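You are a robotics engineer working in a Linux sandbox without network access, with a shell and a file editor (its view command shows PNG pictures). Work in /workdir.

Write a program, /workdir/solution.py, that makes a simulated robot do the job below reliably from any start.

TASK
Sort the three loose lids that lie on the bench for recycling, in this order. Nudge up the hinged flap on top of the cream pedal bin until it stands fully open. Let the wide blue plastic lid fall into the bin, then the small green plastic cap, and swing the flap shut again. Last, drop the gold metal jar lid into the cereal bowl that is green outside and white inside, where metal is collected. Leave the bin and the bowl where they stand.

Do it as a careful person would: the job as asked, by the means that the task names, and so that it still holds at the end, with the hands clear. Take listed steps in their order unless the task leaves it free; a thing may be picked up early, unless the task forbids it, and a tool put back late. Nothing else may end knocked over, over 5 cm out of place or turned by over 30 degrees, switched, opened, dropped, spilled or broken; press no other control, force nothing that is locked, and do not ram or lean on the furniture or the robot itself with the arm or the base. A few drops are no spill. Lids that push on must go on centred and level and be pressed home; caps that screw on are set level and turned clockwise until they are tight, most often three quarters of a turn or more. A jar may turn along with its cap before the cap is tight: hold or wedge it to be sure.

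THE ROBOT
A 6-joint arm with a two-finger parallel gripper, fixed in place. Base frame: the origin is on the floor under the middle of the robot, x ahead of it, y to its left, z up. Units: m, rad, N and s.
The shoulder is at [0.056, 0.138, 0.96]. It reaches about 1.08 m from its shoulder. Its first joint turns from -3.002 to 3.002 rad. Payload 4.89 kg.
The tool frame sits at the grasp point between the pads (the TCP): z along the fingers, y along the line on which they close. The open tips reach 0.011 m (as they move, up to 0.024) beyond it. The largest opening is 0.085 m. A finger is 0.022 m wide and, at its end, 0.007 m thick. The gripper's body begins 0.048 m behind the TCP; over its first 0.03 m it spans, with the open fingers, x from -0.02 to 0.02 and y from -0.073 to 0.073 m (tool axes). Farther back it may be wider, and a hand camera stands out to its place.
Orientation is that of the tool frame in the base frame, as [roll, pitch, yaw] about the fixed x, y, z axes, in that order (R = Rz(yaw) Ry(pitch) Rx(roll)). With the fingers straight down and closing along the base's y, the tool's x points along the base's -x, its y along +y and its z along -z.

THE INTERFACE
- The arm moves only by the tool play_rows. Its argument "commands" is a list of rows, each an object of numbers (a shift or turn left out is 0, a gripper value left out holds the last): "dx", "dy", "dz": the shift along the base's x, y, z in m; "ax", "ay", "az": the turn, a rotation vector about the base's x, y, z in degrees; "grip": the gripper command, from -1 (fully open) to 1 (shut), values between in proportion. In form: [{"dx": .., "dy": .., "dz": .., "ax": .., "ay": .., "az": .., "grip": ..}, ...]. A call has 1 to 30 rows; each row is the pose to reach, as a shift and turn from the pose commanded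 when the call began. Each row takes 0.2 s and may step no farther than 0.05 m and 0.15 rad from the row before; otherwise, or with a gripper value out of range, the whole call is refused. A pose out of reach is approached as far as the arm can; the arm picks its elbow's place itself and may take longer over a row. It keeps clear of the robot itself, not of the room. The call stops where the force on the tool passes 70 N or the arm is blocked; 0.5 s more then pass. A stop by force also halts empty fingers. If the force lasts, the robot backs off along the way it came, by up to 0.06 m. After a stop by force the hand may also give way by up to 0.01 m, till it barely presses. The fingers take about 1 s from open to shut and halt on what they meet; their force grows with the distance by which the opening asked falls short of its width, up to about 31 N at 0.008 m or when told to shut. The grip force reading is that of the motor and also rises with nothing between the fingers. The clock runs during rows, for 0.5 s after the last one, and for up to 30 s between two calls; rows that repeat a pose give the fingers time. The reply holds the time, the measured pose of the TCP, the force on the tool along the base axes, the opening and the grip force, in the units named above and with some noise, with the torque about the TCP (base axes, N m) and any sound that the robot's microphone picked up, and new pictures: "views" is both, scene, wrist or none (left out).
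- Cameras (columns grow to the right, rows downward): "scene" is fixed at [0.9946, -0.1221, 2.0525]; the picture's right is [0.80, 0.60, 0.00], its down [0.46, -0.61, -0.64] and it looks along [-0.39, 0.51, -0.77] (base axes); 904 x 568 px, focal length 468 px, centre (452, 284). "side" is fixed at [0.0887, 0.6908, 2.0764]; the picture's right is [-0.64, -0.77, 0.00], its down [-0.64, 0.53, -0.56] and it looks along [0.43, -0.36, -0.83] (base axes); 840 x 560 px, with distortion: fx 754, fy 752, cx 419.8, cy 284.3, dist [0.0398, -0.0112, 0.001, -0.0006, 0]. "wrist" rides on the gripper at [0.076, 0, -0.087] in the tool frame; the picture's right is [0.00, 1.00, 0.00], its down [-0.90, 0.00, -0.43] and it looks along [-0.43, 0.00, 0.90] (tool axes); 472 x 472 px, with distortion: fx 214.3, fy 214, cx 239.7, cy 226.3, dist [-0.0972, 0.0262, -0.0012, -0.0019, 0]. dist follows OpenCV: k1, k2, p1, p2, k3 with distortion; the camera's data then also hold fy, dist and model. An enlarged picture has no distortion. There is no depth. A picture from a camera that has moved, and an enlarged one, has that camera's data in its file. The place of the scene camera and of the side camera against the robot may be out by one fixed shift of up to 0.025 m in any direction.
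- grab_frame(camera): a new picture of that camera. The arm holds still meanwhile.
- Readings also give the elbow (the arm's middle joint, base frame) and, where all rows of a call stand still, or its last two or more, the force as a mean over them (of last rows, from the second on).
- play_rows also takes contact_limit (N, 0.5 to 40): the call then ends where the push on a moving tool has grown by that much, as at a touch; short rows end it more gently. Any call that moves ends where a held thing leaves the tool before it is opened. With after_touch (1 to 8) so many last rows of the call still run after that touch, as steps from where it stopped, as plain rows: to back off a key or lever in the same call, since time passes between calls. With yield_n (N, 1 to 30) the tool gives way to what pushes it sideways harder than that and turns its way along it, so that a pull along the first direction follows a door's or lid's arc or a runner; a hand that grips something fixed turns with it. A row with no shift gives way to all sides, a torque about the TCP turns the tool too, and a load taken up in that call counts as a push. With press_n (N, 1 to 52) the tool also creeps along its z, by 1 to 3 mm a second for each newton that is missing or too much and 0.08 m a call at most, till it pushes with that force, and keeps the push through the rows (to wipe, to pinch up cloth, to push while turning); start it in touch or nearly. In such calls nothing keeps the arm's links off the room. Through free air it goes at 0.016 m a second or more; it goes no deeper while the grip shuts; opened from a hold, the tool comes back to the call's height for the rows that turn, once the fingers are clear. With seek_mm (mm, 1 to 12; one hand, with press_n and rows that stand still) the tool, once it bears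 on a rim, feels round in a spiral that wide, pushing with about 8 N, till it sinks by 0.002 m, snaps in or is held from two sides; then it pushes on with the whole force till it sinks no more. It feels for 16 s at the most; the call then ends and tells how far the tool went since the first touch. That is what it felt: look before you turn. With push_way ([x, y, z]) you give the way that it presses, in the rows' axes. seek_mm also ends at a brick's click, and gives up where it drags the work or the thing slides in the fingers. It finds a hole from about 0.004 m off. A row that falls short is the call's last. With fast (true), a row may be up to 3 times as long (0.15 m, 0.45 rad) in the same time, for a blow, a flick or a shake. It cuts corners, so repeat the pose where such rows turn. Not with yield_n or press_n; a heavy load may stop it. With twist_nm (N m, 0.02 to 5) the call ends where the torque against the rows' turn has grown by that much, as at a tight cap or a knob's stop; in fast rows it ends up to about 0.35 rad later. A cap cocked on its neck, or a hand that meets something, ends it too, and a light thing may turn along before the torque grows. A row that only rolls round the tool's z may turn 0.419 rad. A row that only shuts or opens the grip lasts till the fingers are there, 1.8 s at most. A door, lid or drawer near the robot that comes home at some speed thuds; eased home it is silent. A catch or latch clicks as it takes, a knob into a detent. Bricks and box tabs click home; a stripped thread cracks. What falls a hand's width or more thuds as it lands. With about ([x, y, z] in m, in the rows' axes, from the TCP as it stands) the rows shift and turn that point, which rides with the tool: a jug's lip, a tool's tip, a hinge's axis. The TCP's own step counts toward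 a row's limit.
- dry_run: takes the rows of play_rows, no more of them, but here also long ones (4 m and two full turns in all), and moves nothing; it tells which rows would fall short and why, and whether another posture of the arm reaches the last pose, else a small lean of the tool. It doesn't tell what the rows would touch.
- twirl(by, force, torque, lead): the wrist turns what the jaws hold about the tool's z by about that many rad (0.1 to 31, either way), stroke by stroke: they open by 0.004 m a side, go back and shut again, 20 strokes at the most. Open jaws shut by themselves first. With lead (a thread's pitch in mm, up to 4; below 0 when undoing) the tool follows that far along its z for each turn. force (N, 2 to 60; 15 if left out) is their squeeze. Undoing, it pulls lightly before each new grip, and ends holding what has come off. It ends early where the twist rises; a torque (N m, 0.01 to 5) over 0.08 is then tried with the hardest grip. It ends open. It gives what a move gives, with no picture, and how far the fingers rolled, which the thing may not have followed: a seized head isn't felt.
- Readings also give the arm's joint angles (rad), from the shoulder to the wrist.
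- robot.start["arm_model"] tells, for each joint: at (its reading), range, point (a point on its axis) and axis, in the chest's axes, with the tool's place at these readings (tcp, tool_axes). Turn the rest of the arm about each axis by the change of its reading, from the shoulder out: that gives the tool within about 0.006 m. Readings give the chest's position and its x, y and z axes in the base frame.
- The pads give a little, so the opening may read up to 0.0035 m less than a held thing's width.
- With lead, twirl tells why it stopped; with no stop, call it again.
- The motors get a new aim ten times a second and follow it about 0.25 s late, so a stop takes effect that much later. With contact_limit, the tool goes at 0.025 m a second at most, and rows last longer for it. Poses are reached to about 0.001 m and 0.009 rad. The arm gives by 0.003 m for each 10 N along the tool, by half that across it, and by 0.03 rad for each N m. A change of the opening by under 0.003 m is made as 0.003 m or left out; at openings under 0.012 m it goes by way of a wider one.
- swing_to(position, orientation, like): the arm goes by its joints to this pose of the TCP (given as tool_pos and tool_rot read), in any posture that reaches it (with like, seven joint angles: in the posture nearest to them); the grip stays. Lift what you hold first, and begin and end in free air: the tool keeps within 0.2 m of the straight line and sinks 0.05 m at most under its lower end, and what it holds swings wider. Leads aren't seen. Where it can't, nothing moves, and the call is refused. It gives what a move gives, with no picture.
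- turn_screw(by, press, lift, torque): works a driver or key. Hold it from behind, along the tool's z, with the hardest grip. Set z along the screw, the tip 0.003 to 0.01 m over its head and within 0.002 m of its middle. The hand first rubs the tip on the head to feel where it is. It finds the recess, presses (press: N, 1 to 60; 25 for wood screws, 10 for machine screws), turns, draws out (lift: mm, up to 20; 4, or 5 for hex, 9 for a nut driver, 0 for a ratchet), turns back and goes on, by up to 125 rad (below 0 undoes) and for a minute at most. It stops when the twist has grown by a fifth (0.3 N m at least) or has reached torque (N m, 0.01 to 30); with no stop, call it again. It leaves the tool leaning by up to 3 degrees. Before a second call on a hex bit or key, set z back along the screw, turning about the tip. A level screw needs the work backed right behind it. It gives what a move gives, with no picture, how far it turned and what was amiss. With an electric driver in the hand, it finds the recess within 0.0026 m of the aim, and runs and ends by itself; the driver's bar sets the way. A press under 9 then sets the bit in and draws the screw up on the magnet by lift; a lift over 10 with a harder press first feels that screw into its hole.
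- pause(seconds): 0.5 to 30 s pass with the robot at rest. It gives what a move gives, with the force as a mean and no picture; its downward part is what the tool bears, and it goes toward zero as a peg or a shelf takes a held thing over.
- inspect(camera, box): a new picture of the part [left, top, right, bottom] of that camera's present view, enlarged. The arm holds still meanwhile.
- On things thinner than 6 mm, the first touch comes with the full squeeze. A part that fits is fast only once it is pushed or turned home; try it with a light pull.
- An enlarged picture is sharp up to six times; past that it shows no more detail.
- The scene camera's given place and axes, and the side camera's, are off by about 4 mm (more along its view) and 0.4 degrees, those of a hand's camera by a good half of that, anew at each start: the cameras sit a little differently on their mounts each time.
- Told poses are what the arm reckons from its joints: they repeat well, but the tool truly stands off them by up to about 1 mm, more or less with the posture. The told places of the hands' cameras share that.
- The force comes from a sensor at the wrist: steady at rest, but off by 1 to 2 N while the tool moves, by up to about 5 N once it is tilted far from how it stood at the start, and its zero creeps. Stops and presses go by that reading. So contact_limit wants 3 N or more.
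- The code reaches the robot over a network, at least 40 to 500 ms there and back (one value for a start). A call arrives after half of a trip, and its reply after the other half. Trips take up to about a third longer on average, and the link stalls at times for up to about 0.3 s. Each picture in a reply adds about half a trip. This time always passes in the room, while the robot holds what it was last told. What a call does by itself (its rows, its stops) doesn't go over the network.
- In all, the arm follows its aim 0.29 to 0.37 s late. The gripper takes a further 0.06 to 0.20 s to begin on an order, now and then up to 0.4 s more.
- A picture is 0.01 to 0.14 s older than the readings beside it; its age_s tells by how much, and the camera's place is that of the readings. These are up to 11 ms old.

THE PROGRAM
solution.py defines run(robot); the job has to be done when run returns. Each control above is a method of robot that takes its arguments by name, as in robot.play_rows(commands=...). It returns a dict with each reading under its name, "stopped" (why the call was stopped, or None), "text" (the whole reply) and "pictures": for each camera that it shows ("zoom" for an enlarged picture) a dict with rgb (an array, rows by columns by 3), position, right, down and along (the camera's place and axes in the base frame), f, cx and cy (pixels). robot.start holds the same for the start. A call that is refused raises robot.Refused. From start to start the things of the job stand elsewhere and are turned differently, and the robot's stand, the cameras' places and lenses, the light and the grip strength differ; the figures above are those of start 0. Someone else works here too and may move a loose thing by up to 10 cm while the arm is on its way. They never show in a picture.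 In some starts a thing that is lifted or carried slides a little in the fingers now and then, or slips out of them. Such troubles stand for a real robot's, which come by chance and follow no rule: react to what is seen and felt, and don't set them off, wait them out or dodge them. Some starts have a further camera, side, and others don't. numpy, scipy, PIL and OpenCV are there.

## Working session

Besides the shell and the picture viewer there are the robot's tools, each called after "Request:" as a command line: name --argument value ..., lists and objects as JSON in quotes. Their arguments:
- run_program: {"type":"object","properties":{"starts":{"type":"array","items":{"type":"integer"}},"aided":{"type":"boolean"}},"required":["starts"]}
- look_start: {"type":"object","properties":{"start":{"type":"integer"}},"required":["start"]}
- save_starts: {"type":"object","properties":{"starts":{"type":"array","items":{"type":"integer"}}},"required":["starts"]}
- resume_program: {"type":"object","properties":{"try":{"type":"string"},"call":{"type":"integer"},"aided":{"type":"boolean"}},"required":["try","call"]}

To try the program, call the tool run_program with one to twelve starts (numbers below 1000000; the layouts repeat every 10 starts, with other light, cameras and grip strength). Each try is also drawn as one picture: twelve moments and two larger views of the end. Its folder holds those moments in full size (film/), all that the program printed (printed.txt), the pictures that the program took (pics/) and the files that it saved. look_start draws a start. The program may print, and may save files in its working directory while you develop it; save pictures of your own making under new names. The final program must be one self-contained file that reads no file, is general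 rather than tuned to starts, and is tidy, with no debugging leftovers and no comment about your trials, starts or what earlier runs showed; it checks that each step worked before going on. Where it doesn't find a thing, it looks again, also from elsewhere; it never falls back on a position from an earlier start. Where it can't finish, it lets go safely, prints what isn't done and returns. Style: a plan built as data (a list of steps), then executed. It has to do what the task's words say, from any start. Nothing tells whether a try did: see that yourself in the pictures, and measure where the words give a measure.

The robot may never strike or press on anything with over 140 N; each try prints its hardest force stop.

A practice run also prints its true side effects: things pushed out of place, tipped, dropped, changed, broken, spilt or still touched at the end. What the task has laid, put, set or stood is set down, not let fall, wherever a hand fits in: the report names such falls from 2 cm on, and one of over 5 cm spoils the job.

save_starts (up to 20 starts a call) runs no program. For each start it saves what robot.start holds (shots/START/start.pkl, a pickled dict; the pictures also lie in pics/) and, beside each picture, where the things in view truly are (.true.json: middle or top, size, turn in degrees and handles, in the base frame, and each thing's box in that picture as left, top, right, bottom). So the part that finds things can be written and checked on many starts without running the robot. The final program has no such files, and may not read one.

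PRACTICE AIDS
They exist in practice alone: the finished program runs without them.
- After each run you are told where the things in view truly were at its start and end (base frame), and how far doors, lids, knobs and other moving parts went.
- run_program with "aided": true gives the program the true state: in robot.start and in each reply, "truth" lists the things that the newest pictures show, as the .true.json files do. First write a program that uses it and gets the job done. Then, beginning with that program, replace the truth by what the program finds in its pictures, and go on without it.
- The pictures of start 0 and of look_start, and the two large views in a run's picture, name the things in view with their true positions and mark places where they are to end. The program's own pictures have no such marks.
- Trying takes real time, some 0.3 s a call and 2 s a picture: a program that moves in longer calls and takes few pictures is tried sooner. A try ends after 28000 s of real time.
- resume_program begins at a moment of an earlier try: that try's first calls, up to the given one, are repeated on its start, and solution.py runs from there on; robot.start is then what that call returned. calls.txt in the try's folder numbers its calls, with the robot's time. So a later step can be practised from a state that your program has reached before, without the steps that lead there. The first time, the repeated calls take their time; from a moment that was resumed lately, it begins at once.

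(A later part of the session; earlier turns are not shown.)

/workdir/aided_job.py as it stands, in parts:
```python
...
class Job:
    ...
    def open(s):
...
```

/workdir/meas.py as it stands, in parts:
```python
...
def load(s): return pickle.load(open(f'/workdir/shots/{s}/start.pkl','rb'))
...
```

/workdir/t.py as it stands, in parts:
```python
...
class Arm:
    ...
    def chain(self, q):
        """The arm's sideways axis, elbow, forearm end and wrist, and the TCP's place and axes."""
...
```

```bash
cd /workdir && cat m.py && ls shots/0/pics shots/1/pics && python3 m.py v/a.png 3 400 $(for i in 0 1 2 3 4 5 6 7 8; do ls shots/$i/pics/*scene.png; done) && for i in 2 4 6; do grep Fork runs/008_start$i/printed.txt | sed 's/np.float64//g'; done
```

```text
import sys,cv2,numpy as np
out=sys.argv[1]; cols=int(sys.argv[2]); H=int(sys.argv[3]); fs=sys.argv[4:]
ims=[]
for f in fs:
    im=cv2.imread(f); im=cv2.resize(im,(int(im.shape[1]*H/im.shape[0]),H),interpolation=cv2.INTER_AREA if H<im.shape[0] else cv2.INTER_CUBIC); cv2.putText(im,'/'.join(f.split('/')[-3::2])[-32:],(4,14),0,.45,(255,0,255),1); ims.append(im)
rows=[np.hstack(ims[i:i+cols]) for i in range(0,len(ims),cols)]; W=max(r.shape[1] for r in rows)
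cv2.imwrite(out,np.vstack([np.pad(r,((0,0),(0,W-r.shape[1]),(0,0))) for r in rows]))
shots/0/pics:
000_scene.json
000_scene.png
000_scene.true.json
000_side.json
000_side.png
000_side.true.json
000_wrist.json
000_wrist.png
000_wrist.true.json

shots/1/pics:
000_scene.json
000_scene.png
000_scene.true.json
000_side.json
000_side.png
000_side.true.json
000_wrist.json
000_wrist.png
000_wrist.true.json
Fork(bin=Bin(x=(0.515904545570495), y=(0.517095454429505), z=0.9, yaw=2.356194490192345), side=(1.0), slant_shut=(0.0), slant_open=(15.0), dip_shut=(0.0), dip_open=(0.0), roll_open=(-12.0))
Fork(bin=Bin(x=(0.515904545570495), y=(0.446095454429505), z=0.9, yaw=2.356194490192345), side=(1.0), slant_shut=(0.0), slant_open=(30.0), dip_shut=(0.0), dip_open=(0.0), roll_open=(0.0))
Fork(bin=Bin(x=(0.6724644750814229), y=(0.049854032822320996), z=0.9, yaw=-1.7425564781231), side=(-1.0), slant_shut=(0.0), slant_open=(0.0), dip_shut=(0.0), dip_open=(0.0), roll_open=(-24.0))
```

View /workdir/v/a.png

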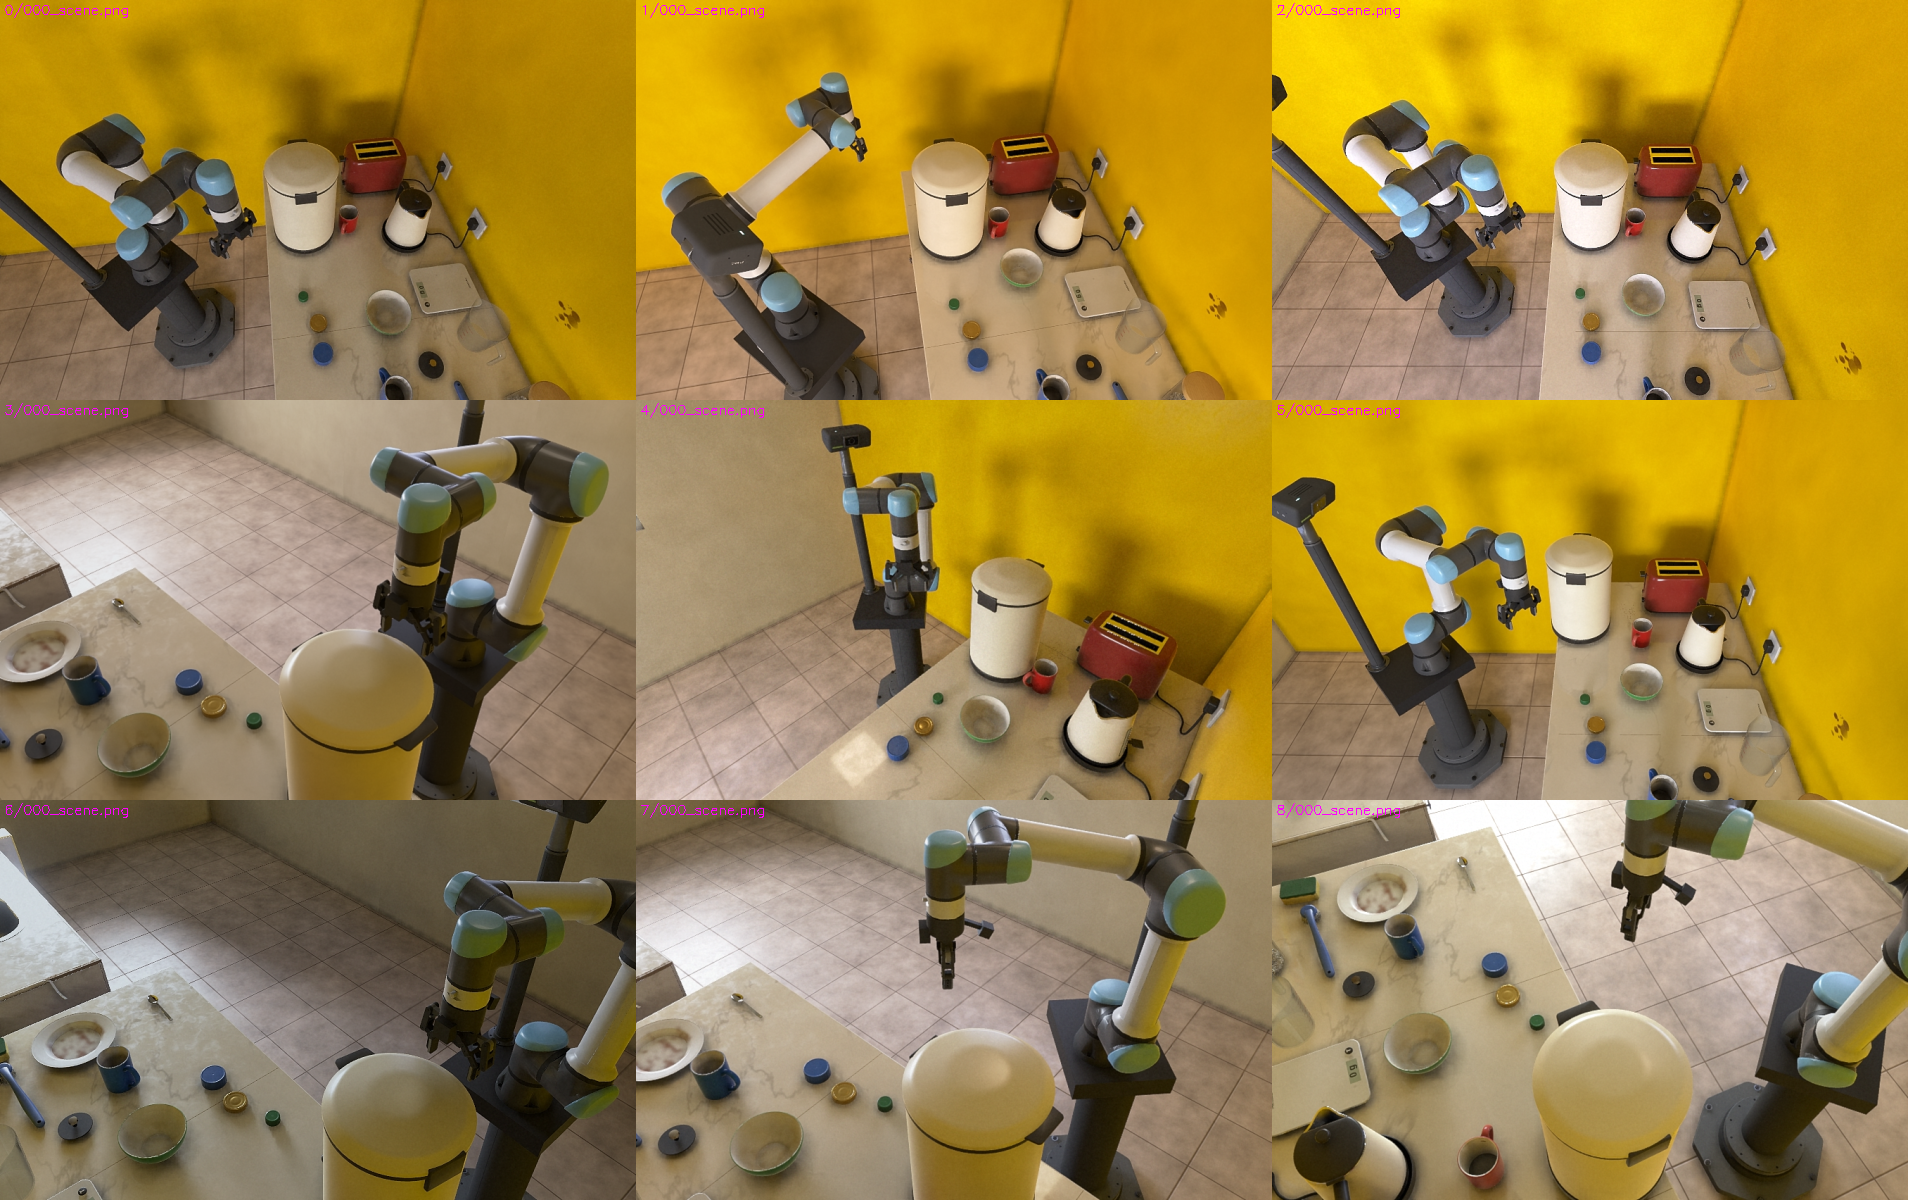

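```bash
cd /workdir && python3 m.py v/a.png 4 320 $(for i in 0 1 2 3 4 5 6 7 8 9 10 11 ; do ls shots/$i/pics/*side.png 2>/dev/null; done); for i in $(seq 0 19); do echo -n "$i:$(ls shots/$i/pics/*side.png 2>/dev/null | wc -l) "; done
cat > snapm.py <<'E'
import sys,glob,pickle,cv2,numpy as np
def snaps(pat):
    fs=sorted(glob.glob(f'runs/007_start0/snap_*_{pat}.pkl')+glob.glob(f'runs/008_start*/snap_*_{pat}.pkl'))
    return [(f,pickle.load(open(f,'rb'))) for f in fs]
def mont(ims,cols,out='v/a.png',H=None):
    ims=[cv2.resize(i,(int(i.shape[1]*H/i.shape[0]),H),interpolation=cv2.INTER_AREA if H<i.shape[0] else cv2.INTER_CUBIC) if H else i for i in ims]
    rows=[np.hstack(ims[i:i+cols]) for i in range(0,len(ims),cols)]; W=max(r.shape[1] for r in rows)
    cv2.imwrite(out,np.vstack([np.pad(r,((0,0),(0,W-r.shape[1]),(0,0))) for r in rows])[...,::-1])
if __name__=='__main__':
    ims=[]
    for f,s in snaps(sys.argv[1]):
        im=np.ascontiguousarray(s['pic']['rgb']).copy(); cv2.putText(im,f.split('/')[1][-6:]+f.split('/')[2][4:-10],(4,14),0,.45,(255,0,255),1); ims.append(im)
    mont(ims,int(sys.argv[2]),sys.argv[4] if len(sys.argv)>4 else 'v/a.png',int(sys.argv[3]))
E
python3 snapm.py binA_wrist 4 472 v/b.png
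```

```text
0:1 1:1 2:1 3:1 4:1 5:1 6:1 7:1 8:1 9:1 10:1 11:1 12:1 13:1 14:1 15:1 16:1 17:1 18:1 19:1 
```

View /workdir/v/a.png

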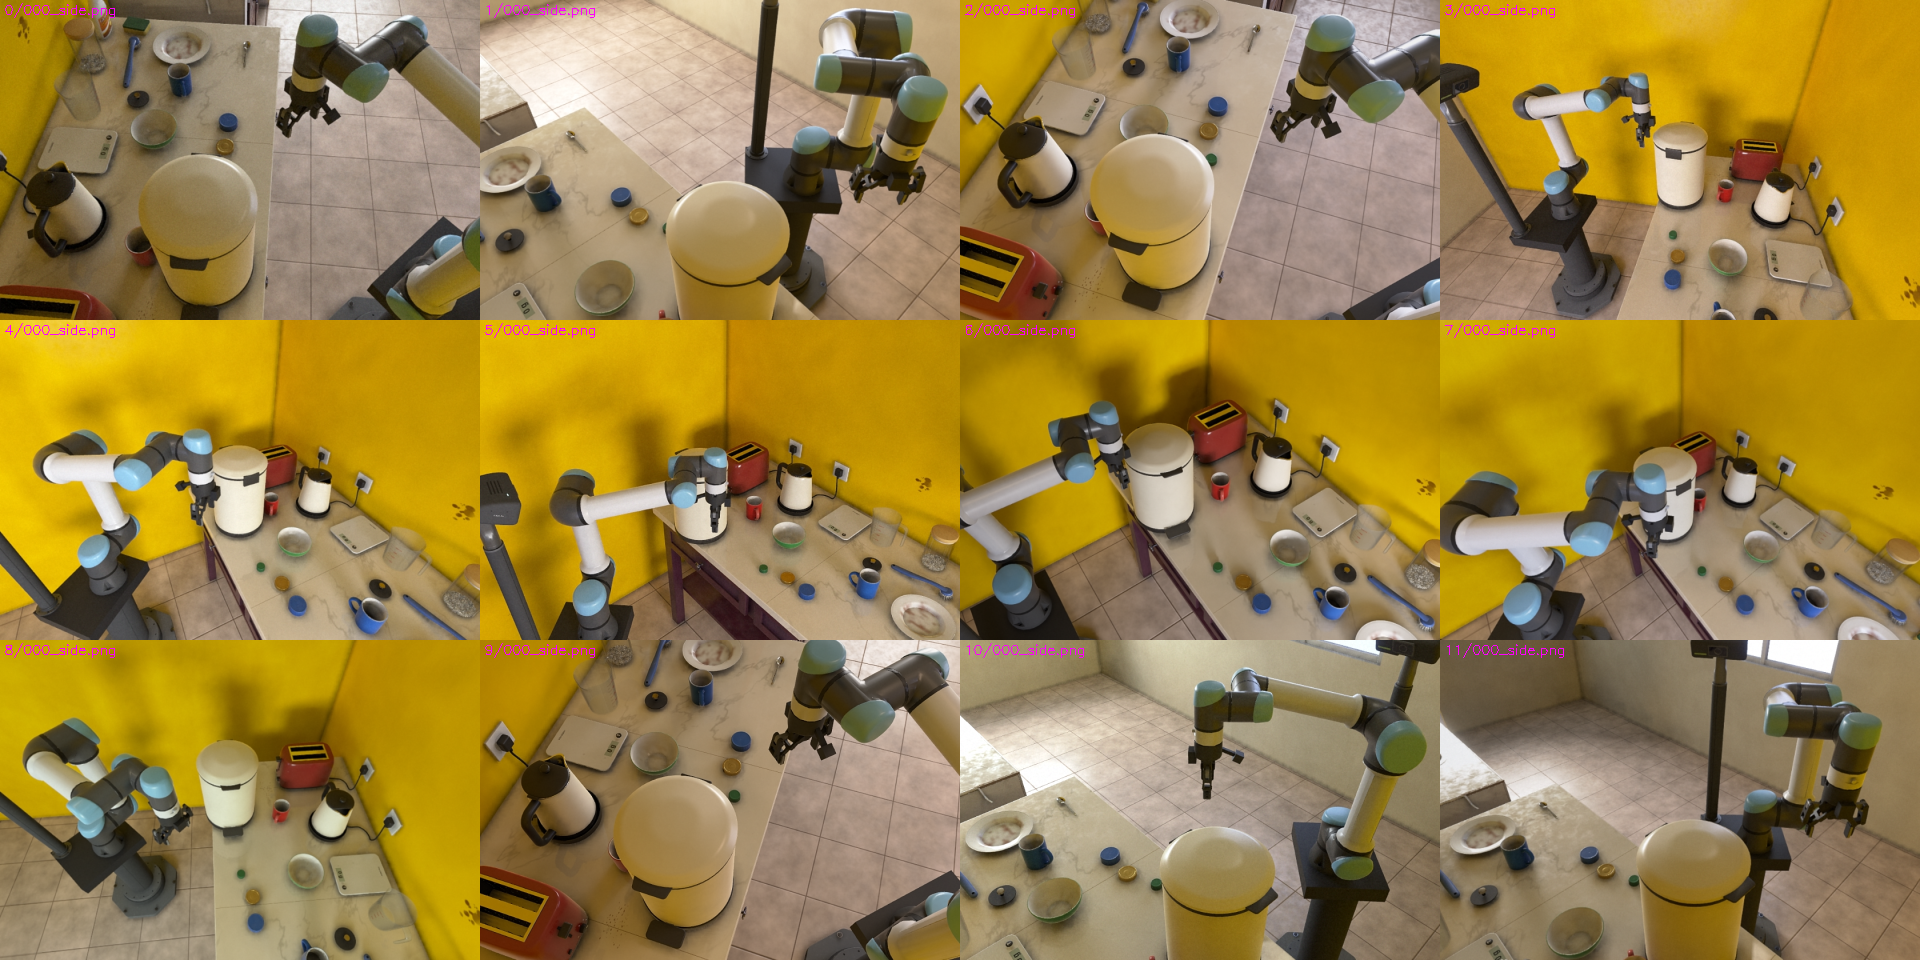

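View /workdir/v/b.png

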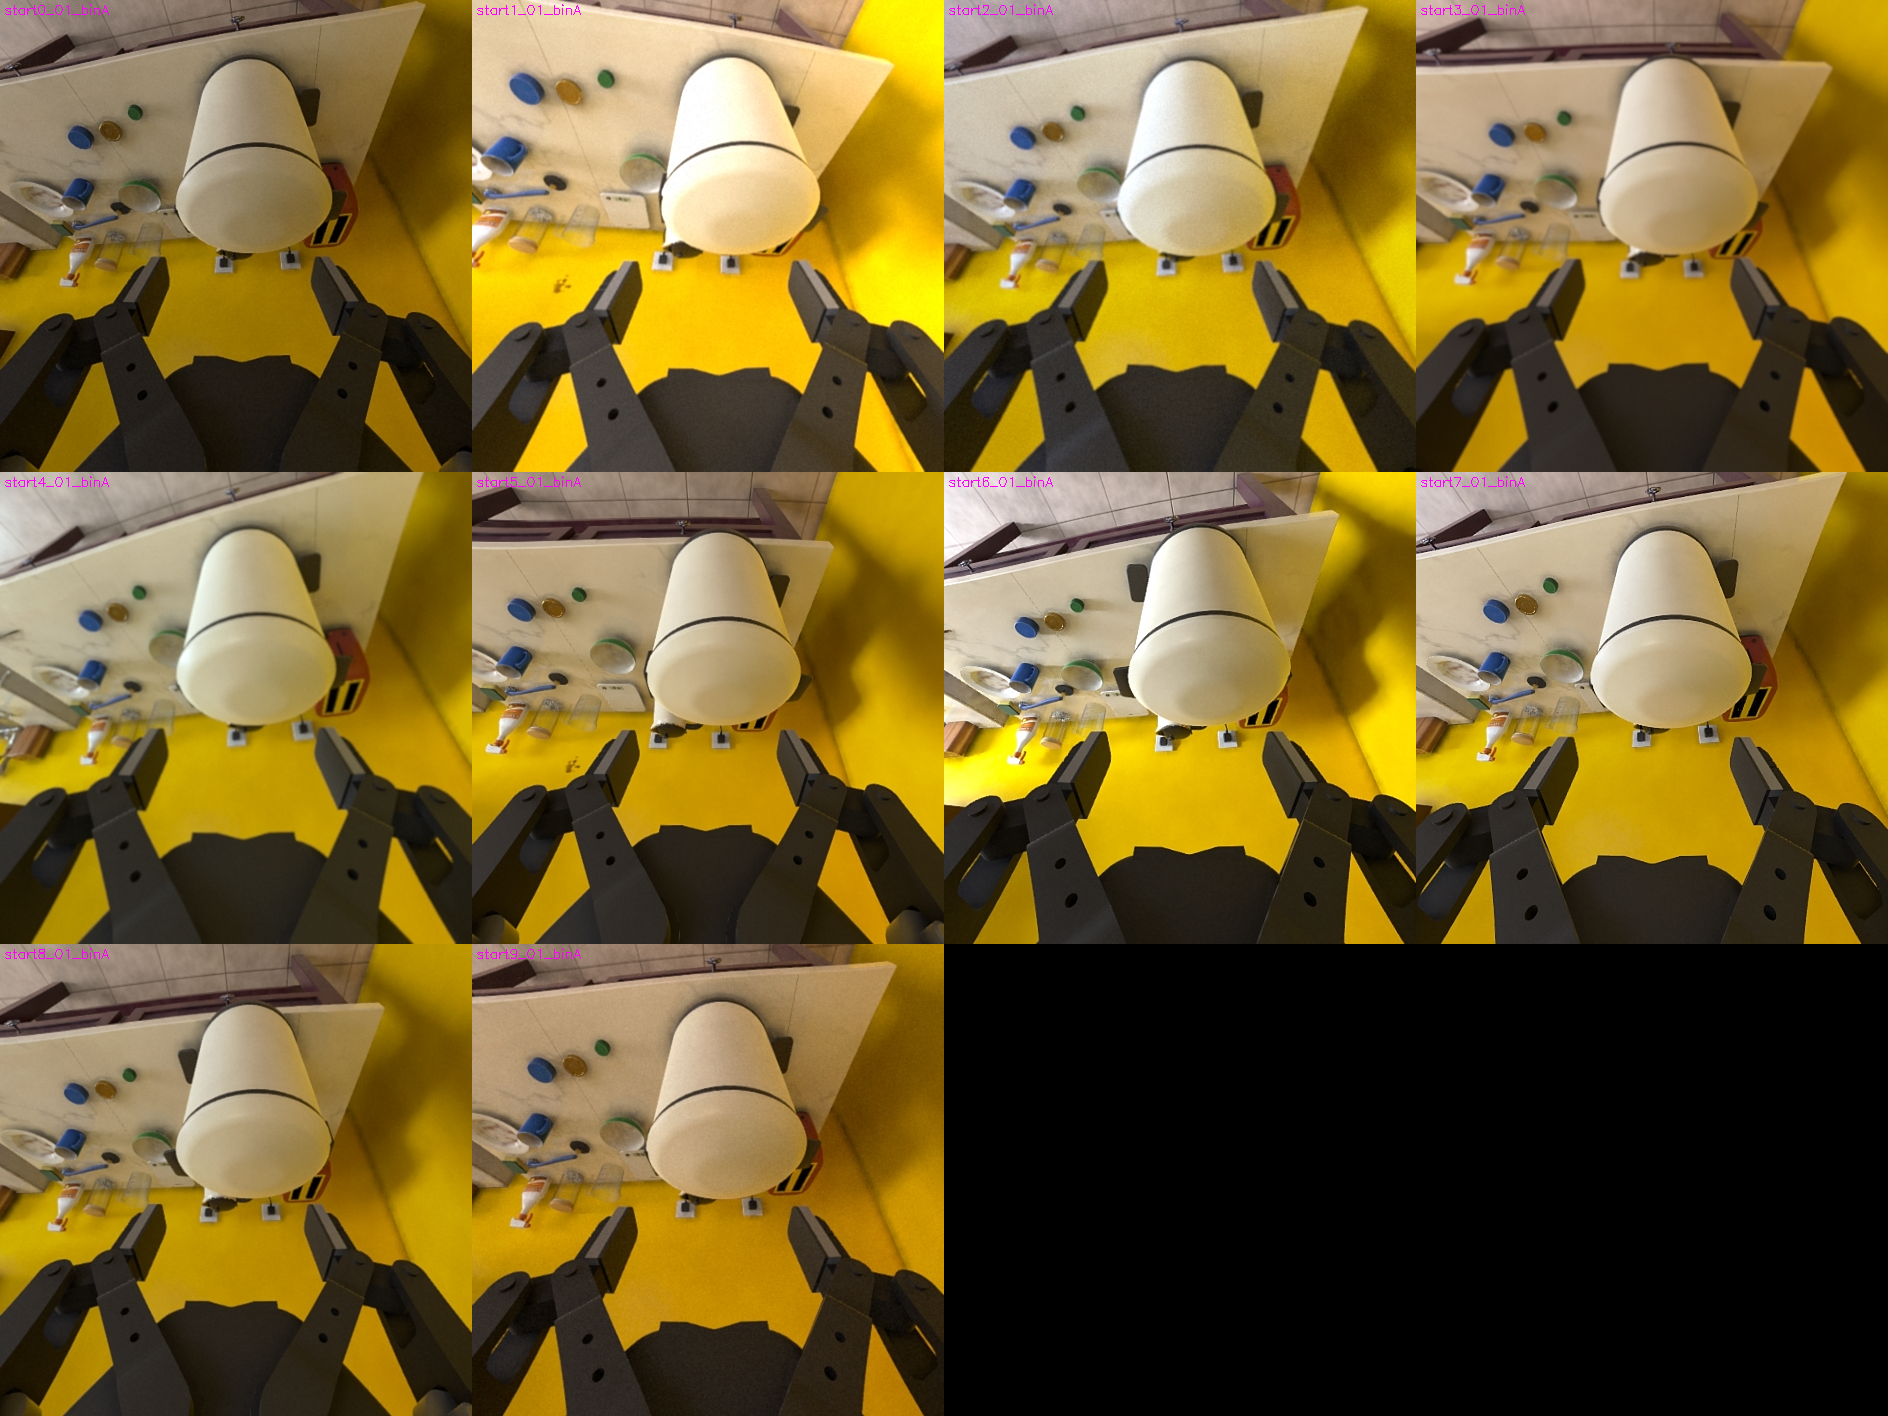

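```bash
cd /workdir && python3 snapm.py 'hover_gold_wrist' 5 380 v/a.png; python3 snapm.py 'lo*_green_wrist' 5 380 v/b.png
```

```text
(no output)
```

View /workdir/v/a.png

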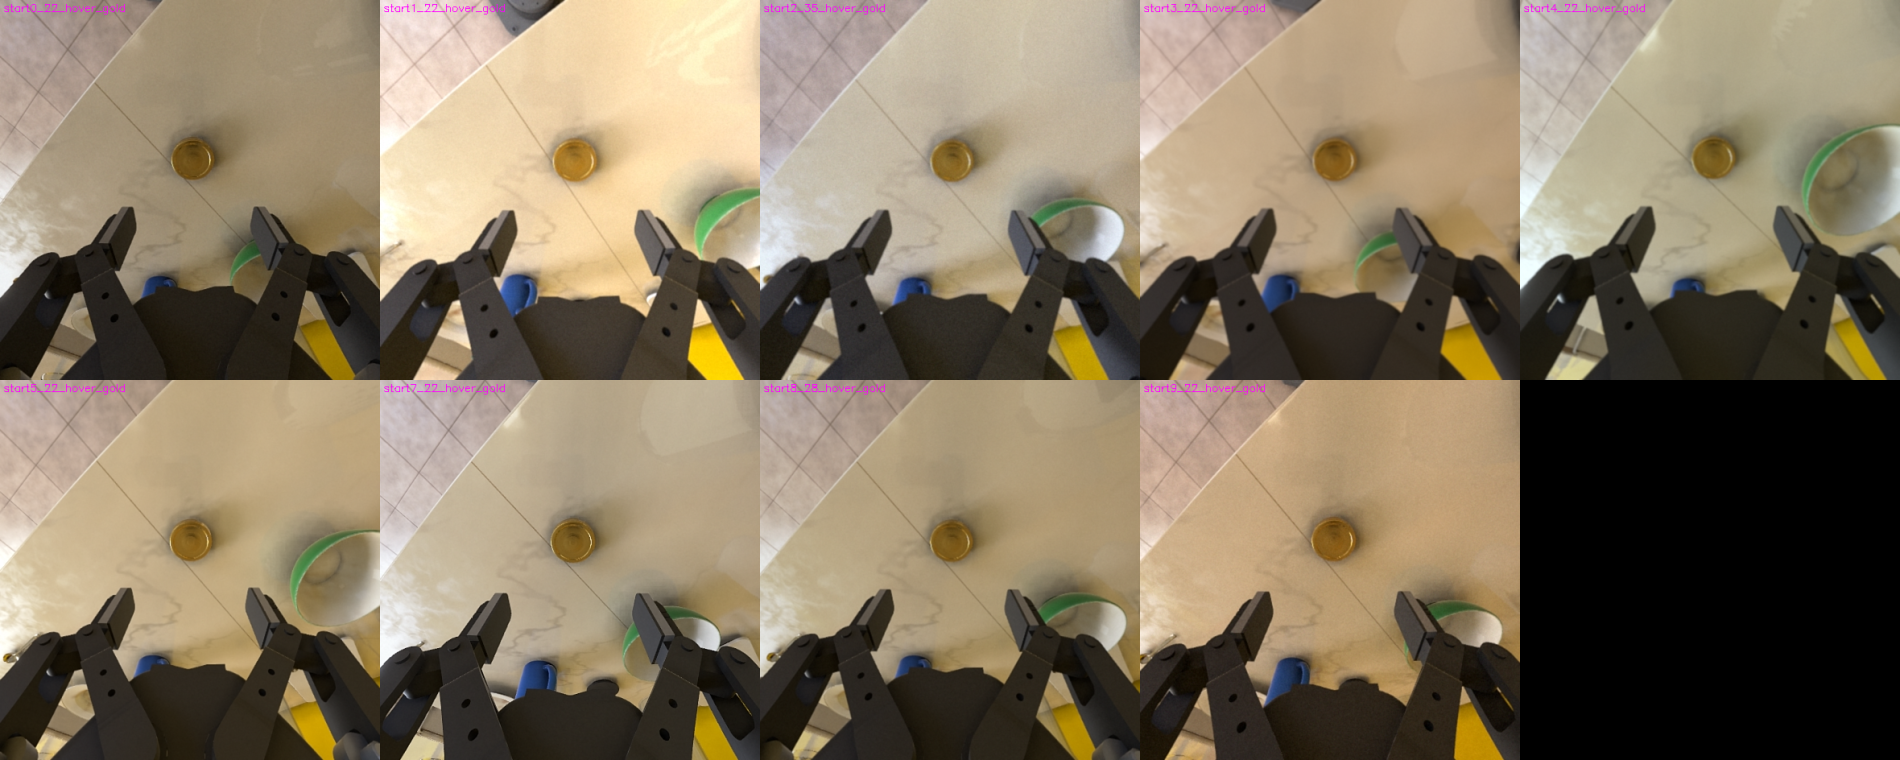

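View /workdir/v/b.png

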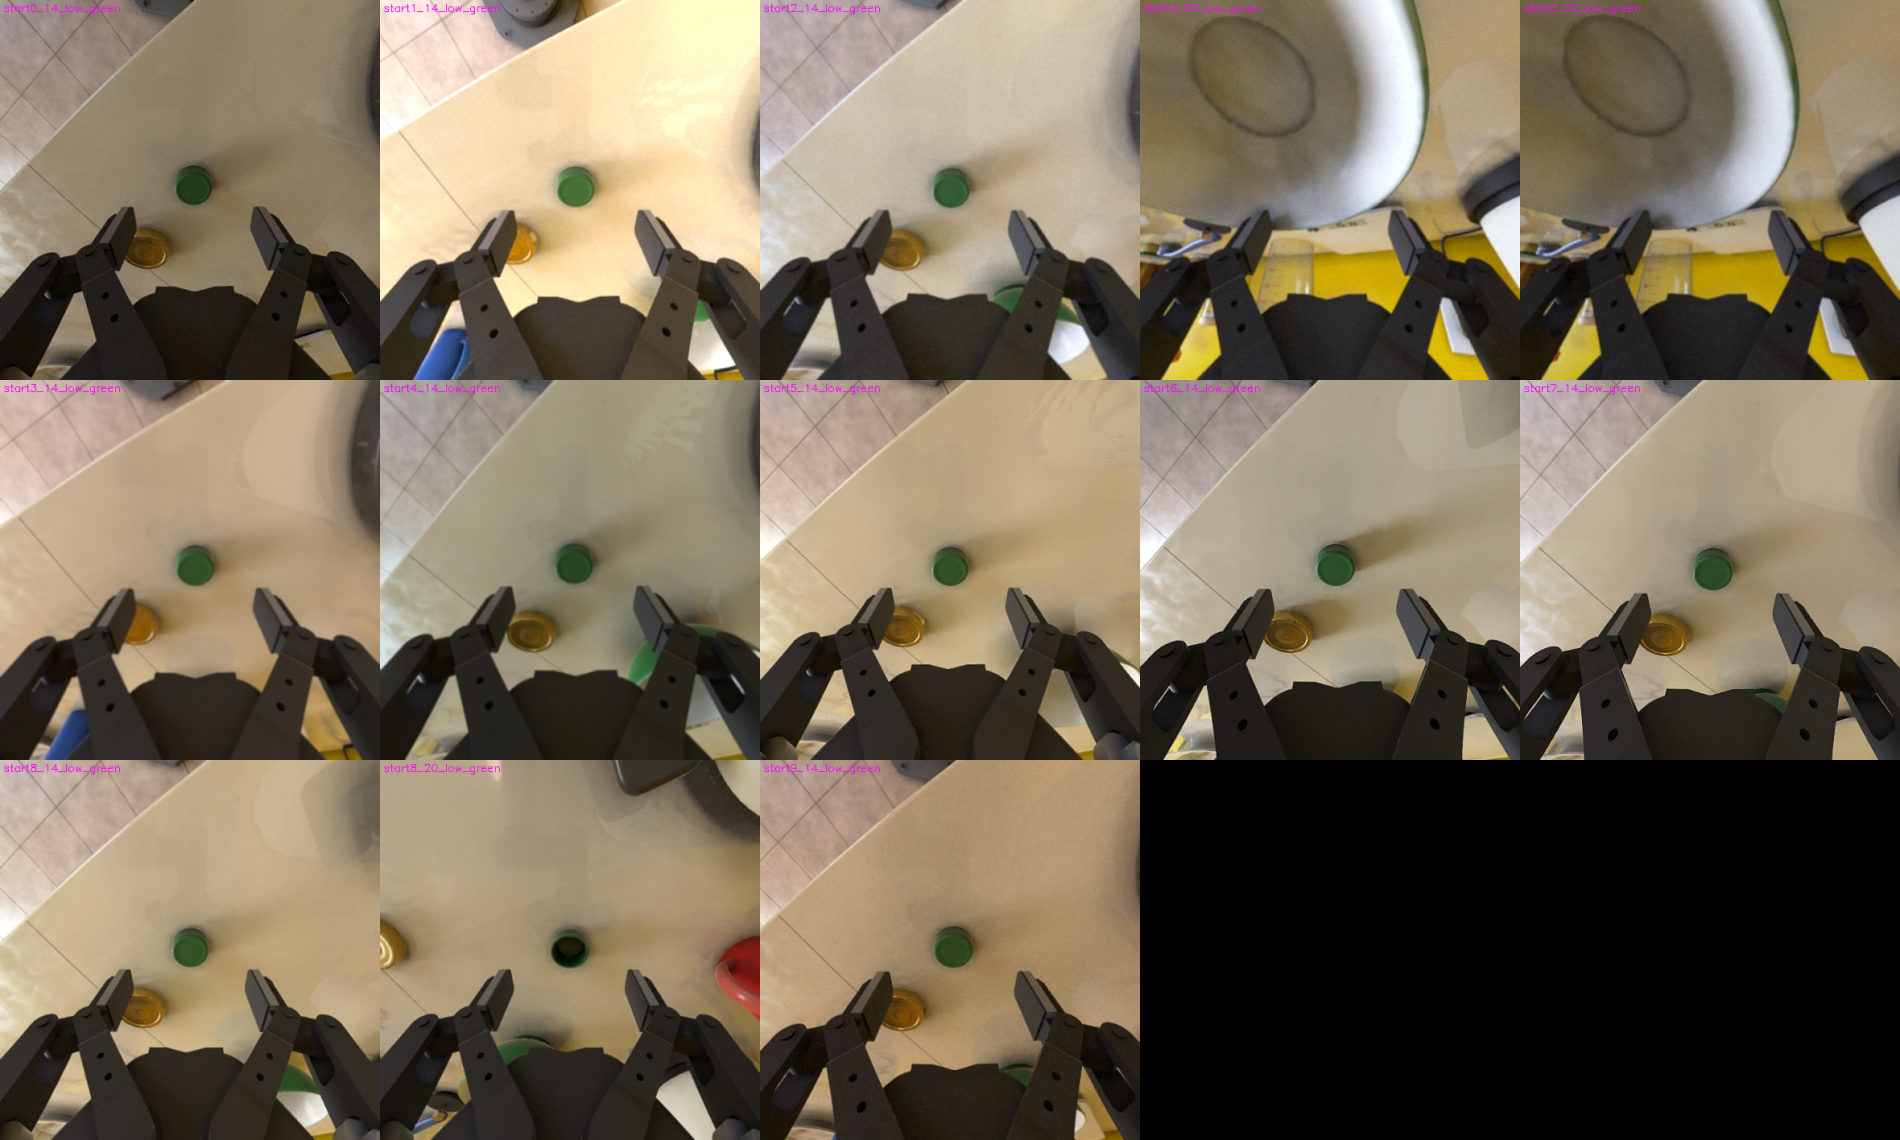

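```bash
cd /workdir && python3 - <<'E'
from snapm import *
ims=[]
for f,s in snaps('lost_s*')[:2]+snaps('lost_s*')[-2:]:
    ims.append(cv2.resize(np.ascontiguousarray(s['pic']['rgb']),(900,580)))
mont(ims,2)
ims=[]
for pat in ('binB_wrist','fork_wrist','opened_wrist','shut_wrist'):
    for f,s in snaps(pat):
        if f.split('/')[1][-1] in '01248': ims.append(np.ascontiguousarray(s['pic']['rgb']))
mont(ims,5,'v/b.png',380)
E
```

```text
(no output)
```

View /workdir/v/a.png

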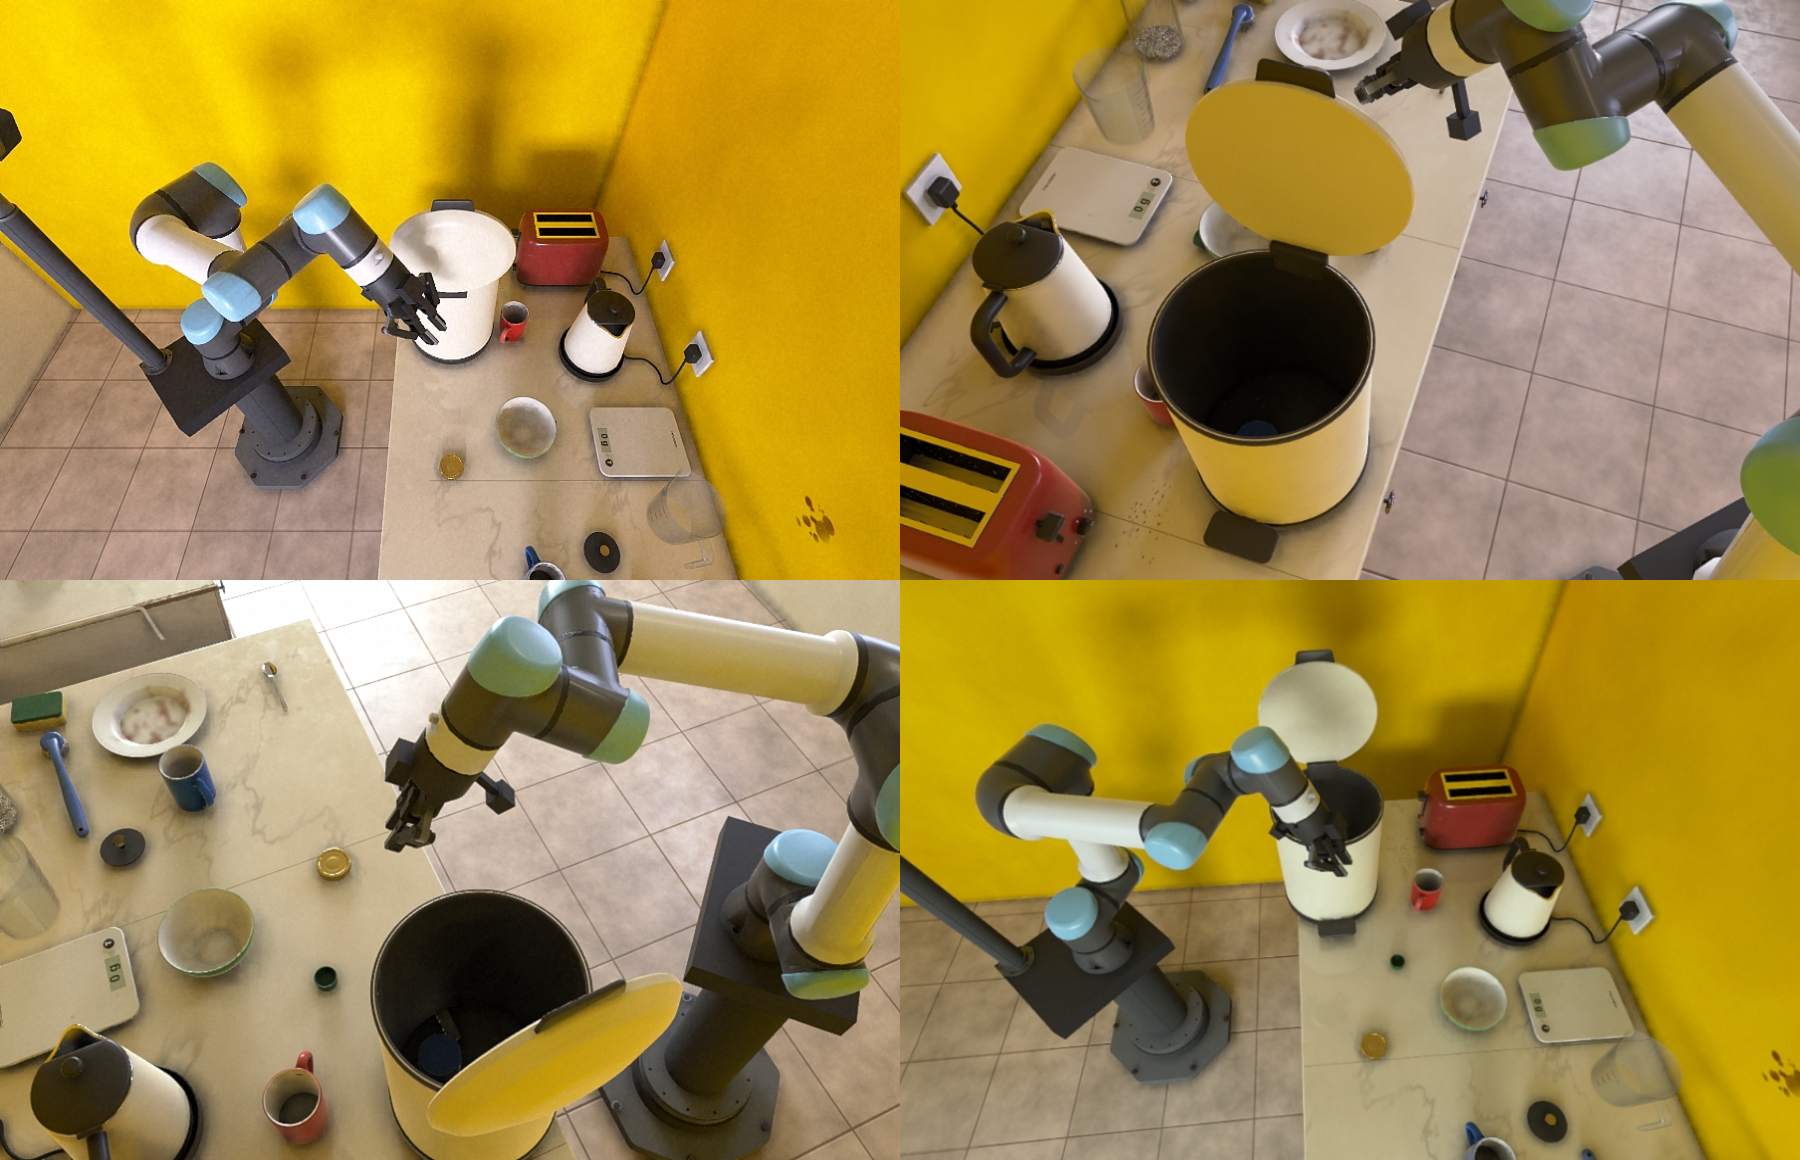

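View /workdir/v/b.png

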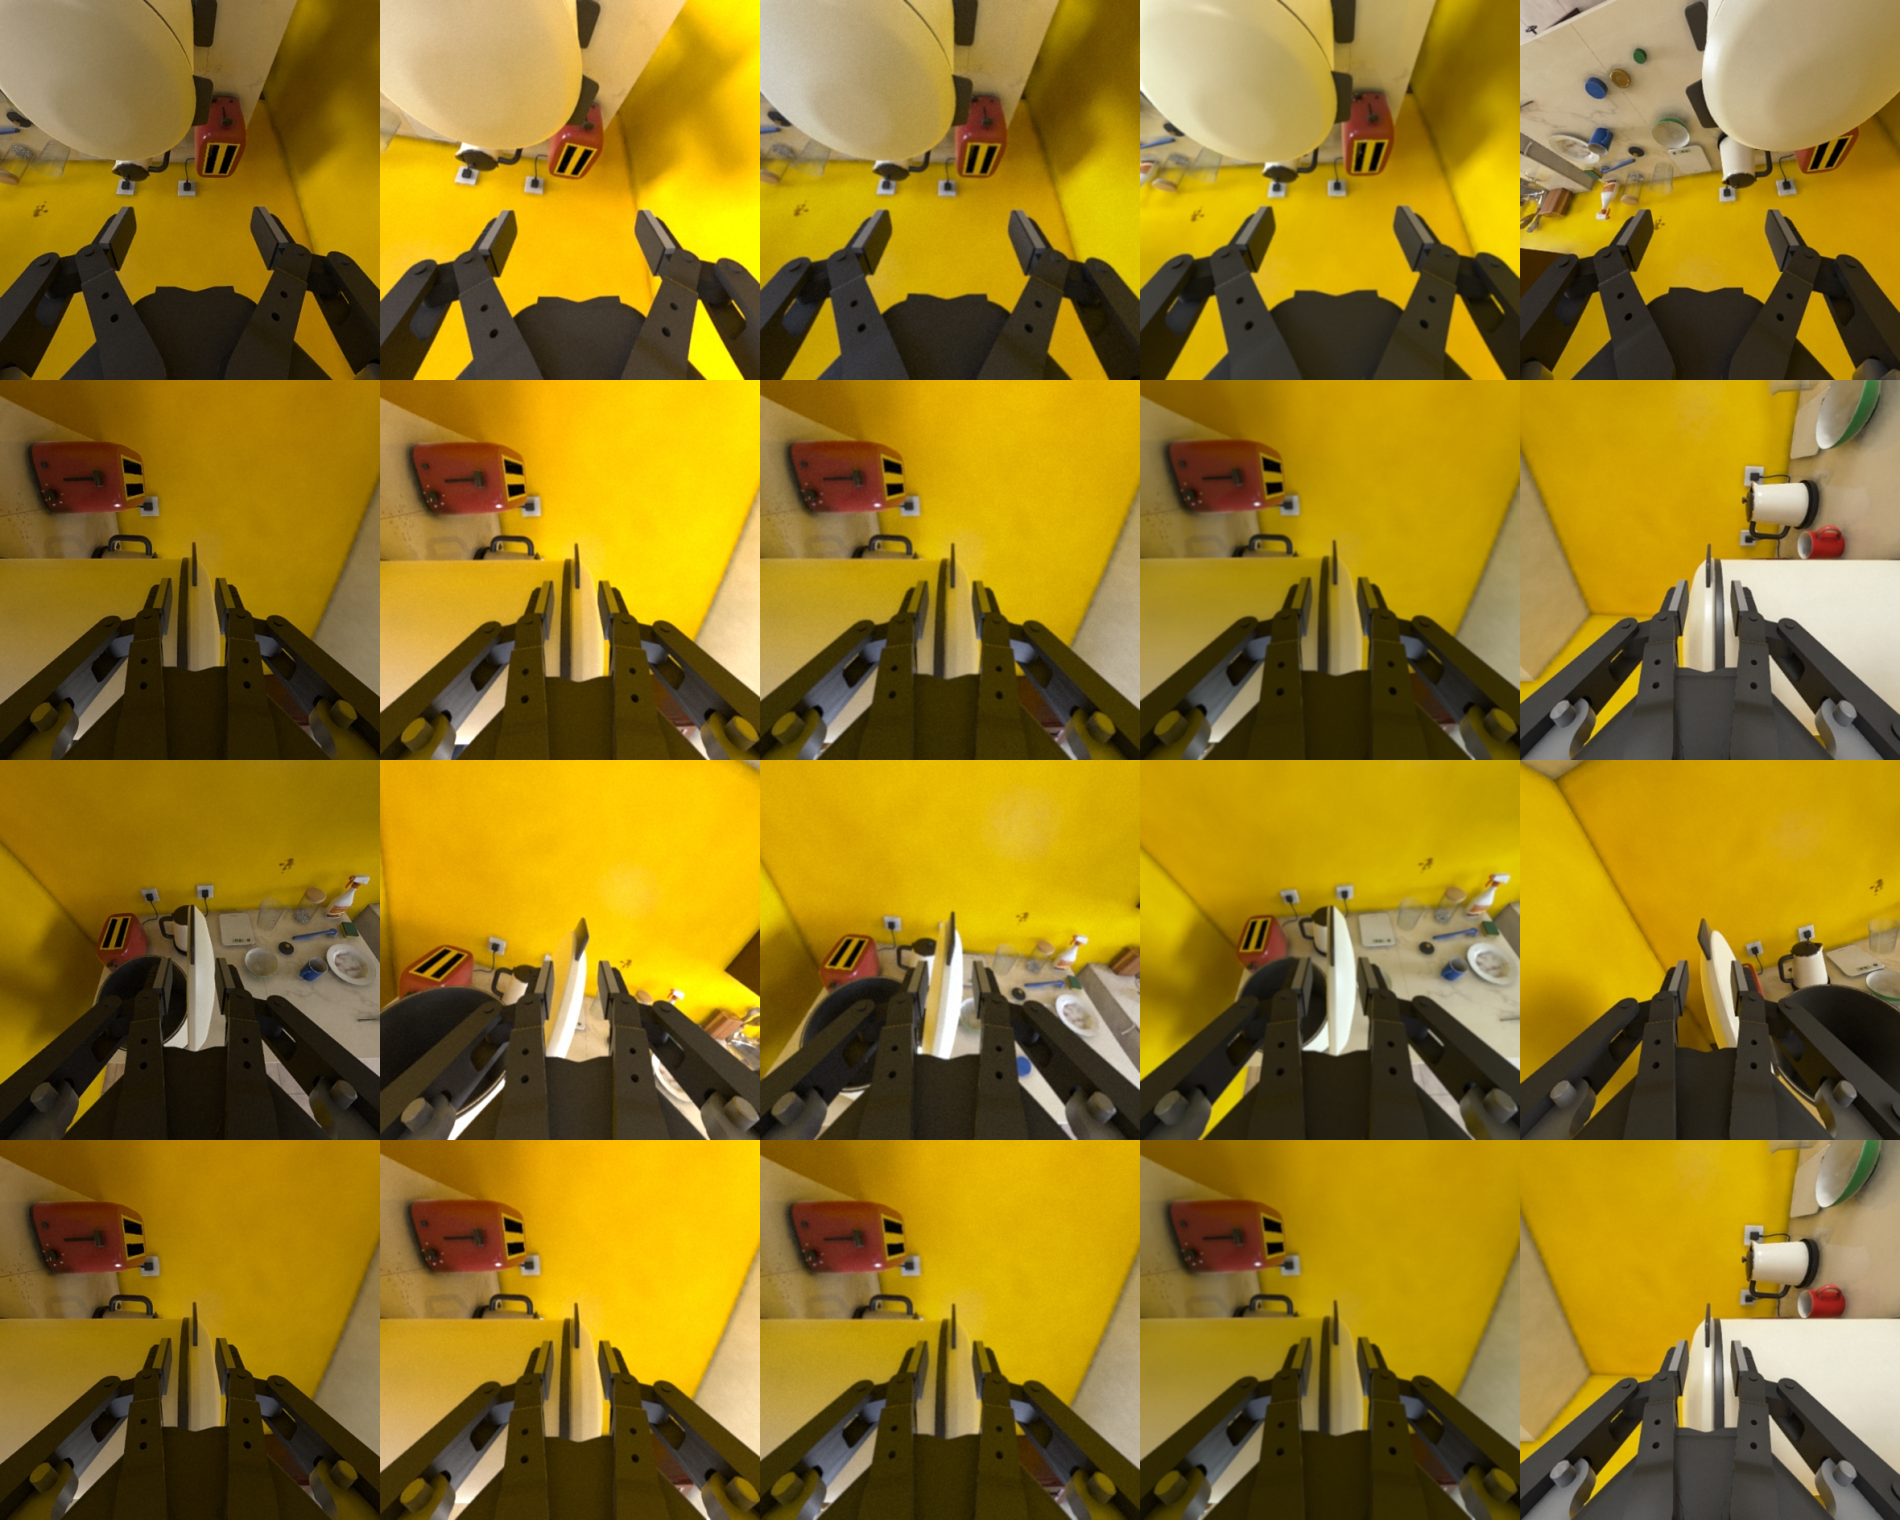

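```bash
cd /workdir && cat > data.py <<'E'
import glob,pickle,json,numpy as np
def starts(idx=None):
    for d in sorted(glob.glob('shots/*/'),key=lambda s:int(s.split('/')[1])):
        n=int(d.split('/')[1])
        if idx is not None and n not in idx: continue
        st=pickle.load(open(d+'start.pkl','rb'))
        tr={}
        for cam in st['pictures']:
            for t in json.load(open(d+f'pics/000_{cam}.true.json'))['things']:
                tr[key(t)]=t
        for cam,p in st['pictures'].items():
            seen={key(t):t for t in json.load(open(d+f'pics/000_{cam}.true.json'))['things']}
            yield f's{n}_{cam}',p,tr,seen,st
def key(t):
    if t['name']=='lid':
        d=max(t['size']); return min((('blue',.066),('green',.037),('gold',.061)),key=lambda a:abs(a[1]-d))[0]
    return {'pedal bin lid':'flap','pedal bin':'bin','cereal bowl':'bowl'}.get(t['name'],t['name'])
def snaps(pat='*'):
    for f in sorted(glob.glob(f'runs/007_start0/snap_*_{pat}.pkl')+glob.glob(f'runs/008_start*/snap_*_{pat}.pkl')):
        s=pickle.load(open(f,'rb')); tr={key(t):t for t in s['truth']}
        yield 'r'+f.split('/')[1][-1]+f.split('/')[2][4:-4],s['pic'],tr,tr,s
E
python3 - <<'E'
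from data import *
import cv2, itertools
import matplotlib; matplotlib.use('Agg'); import matplotlib.pyplot as plt
print({(c,p.get('model'),tuple(p['rgb'].shape)) for c,p in ((n.split('_')[1],p) for n,p,*_ in starts())})
print(list(next(starts())[1].keys()))
fig,ax=plt.subplots(1,2,figsize=(18,9))
rng=np.random.default_rng(0)
for n,p,tr,seen,_ in itertools.chain(starts(),snaps('hover*'),snaps('binA*'),snaps('low*')):
    L=np.log(cv2.GaussianBlur(p['rgb'].astype(np.float32),(0,0),.7)+8)
    for k in ('blue','green','gold'):
        if k not in seen or seen[k]['centre'][2]>.93: continue
        l,t,r,b=seen[k]['box']; w,h=r-l,b-t
        if min(w,h)<8 or min(w,h)<.6*max(w,h): continue
        yy,xx=np.mgrid[:L.shape[0],:L.shape[1]]; d=np.hypot((xx-(l+r)/2)/(w/2),(yy-(t+b)/2)/(h/2))
        bg=np.median(L[(d>1.3)&(d<3)],0); 
        for m,col,cnt in ((d<.7,{'blue':'b','green':'g','gold':'orange'}[k],15),((d>1.25)&(d<1.8),'gray',8)):
            v=L[m]-bg; v=v[rng.integers(len(v),size=cnt)]
            ax[0].plot(v[:,0]-v[:,1],v[:,2]-v[:,1],'.',color=col,ms=2); ax[1].plot(v[:,2]-(v[:,0]+v[:,1])/2,v[:,1],'.',color=col,ms=2)
ax[0].set_xlabel('r-g'); ax[0].set_ylabel('b-g'); ax[1].set_xlabel('b-(r+g)/2'); ax[1].set_ylabel('g'); ax[0].grid(); ax[1].grid()
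plt.tight_layout(); plt.savefig('v/a.png',dpi=90)
E
```

```text
Traceback (most recent call last):
  File "<stdin>", line 3, in <module>
ModuleNotFoundError: No module named 'matplotlib'
```

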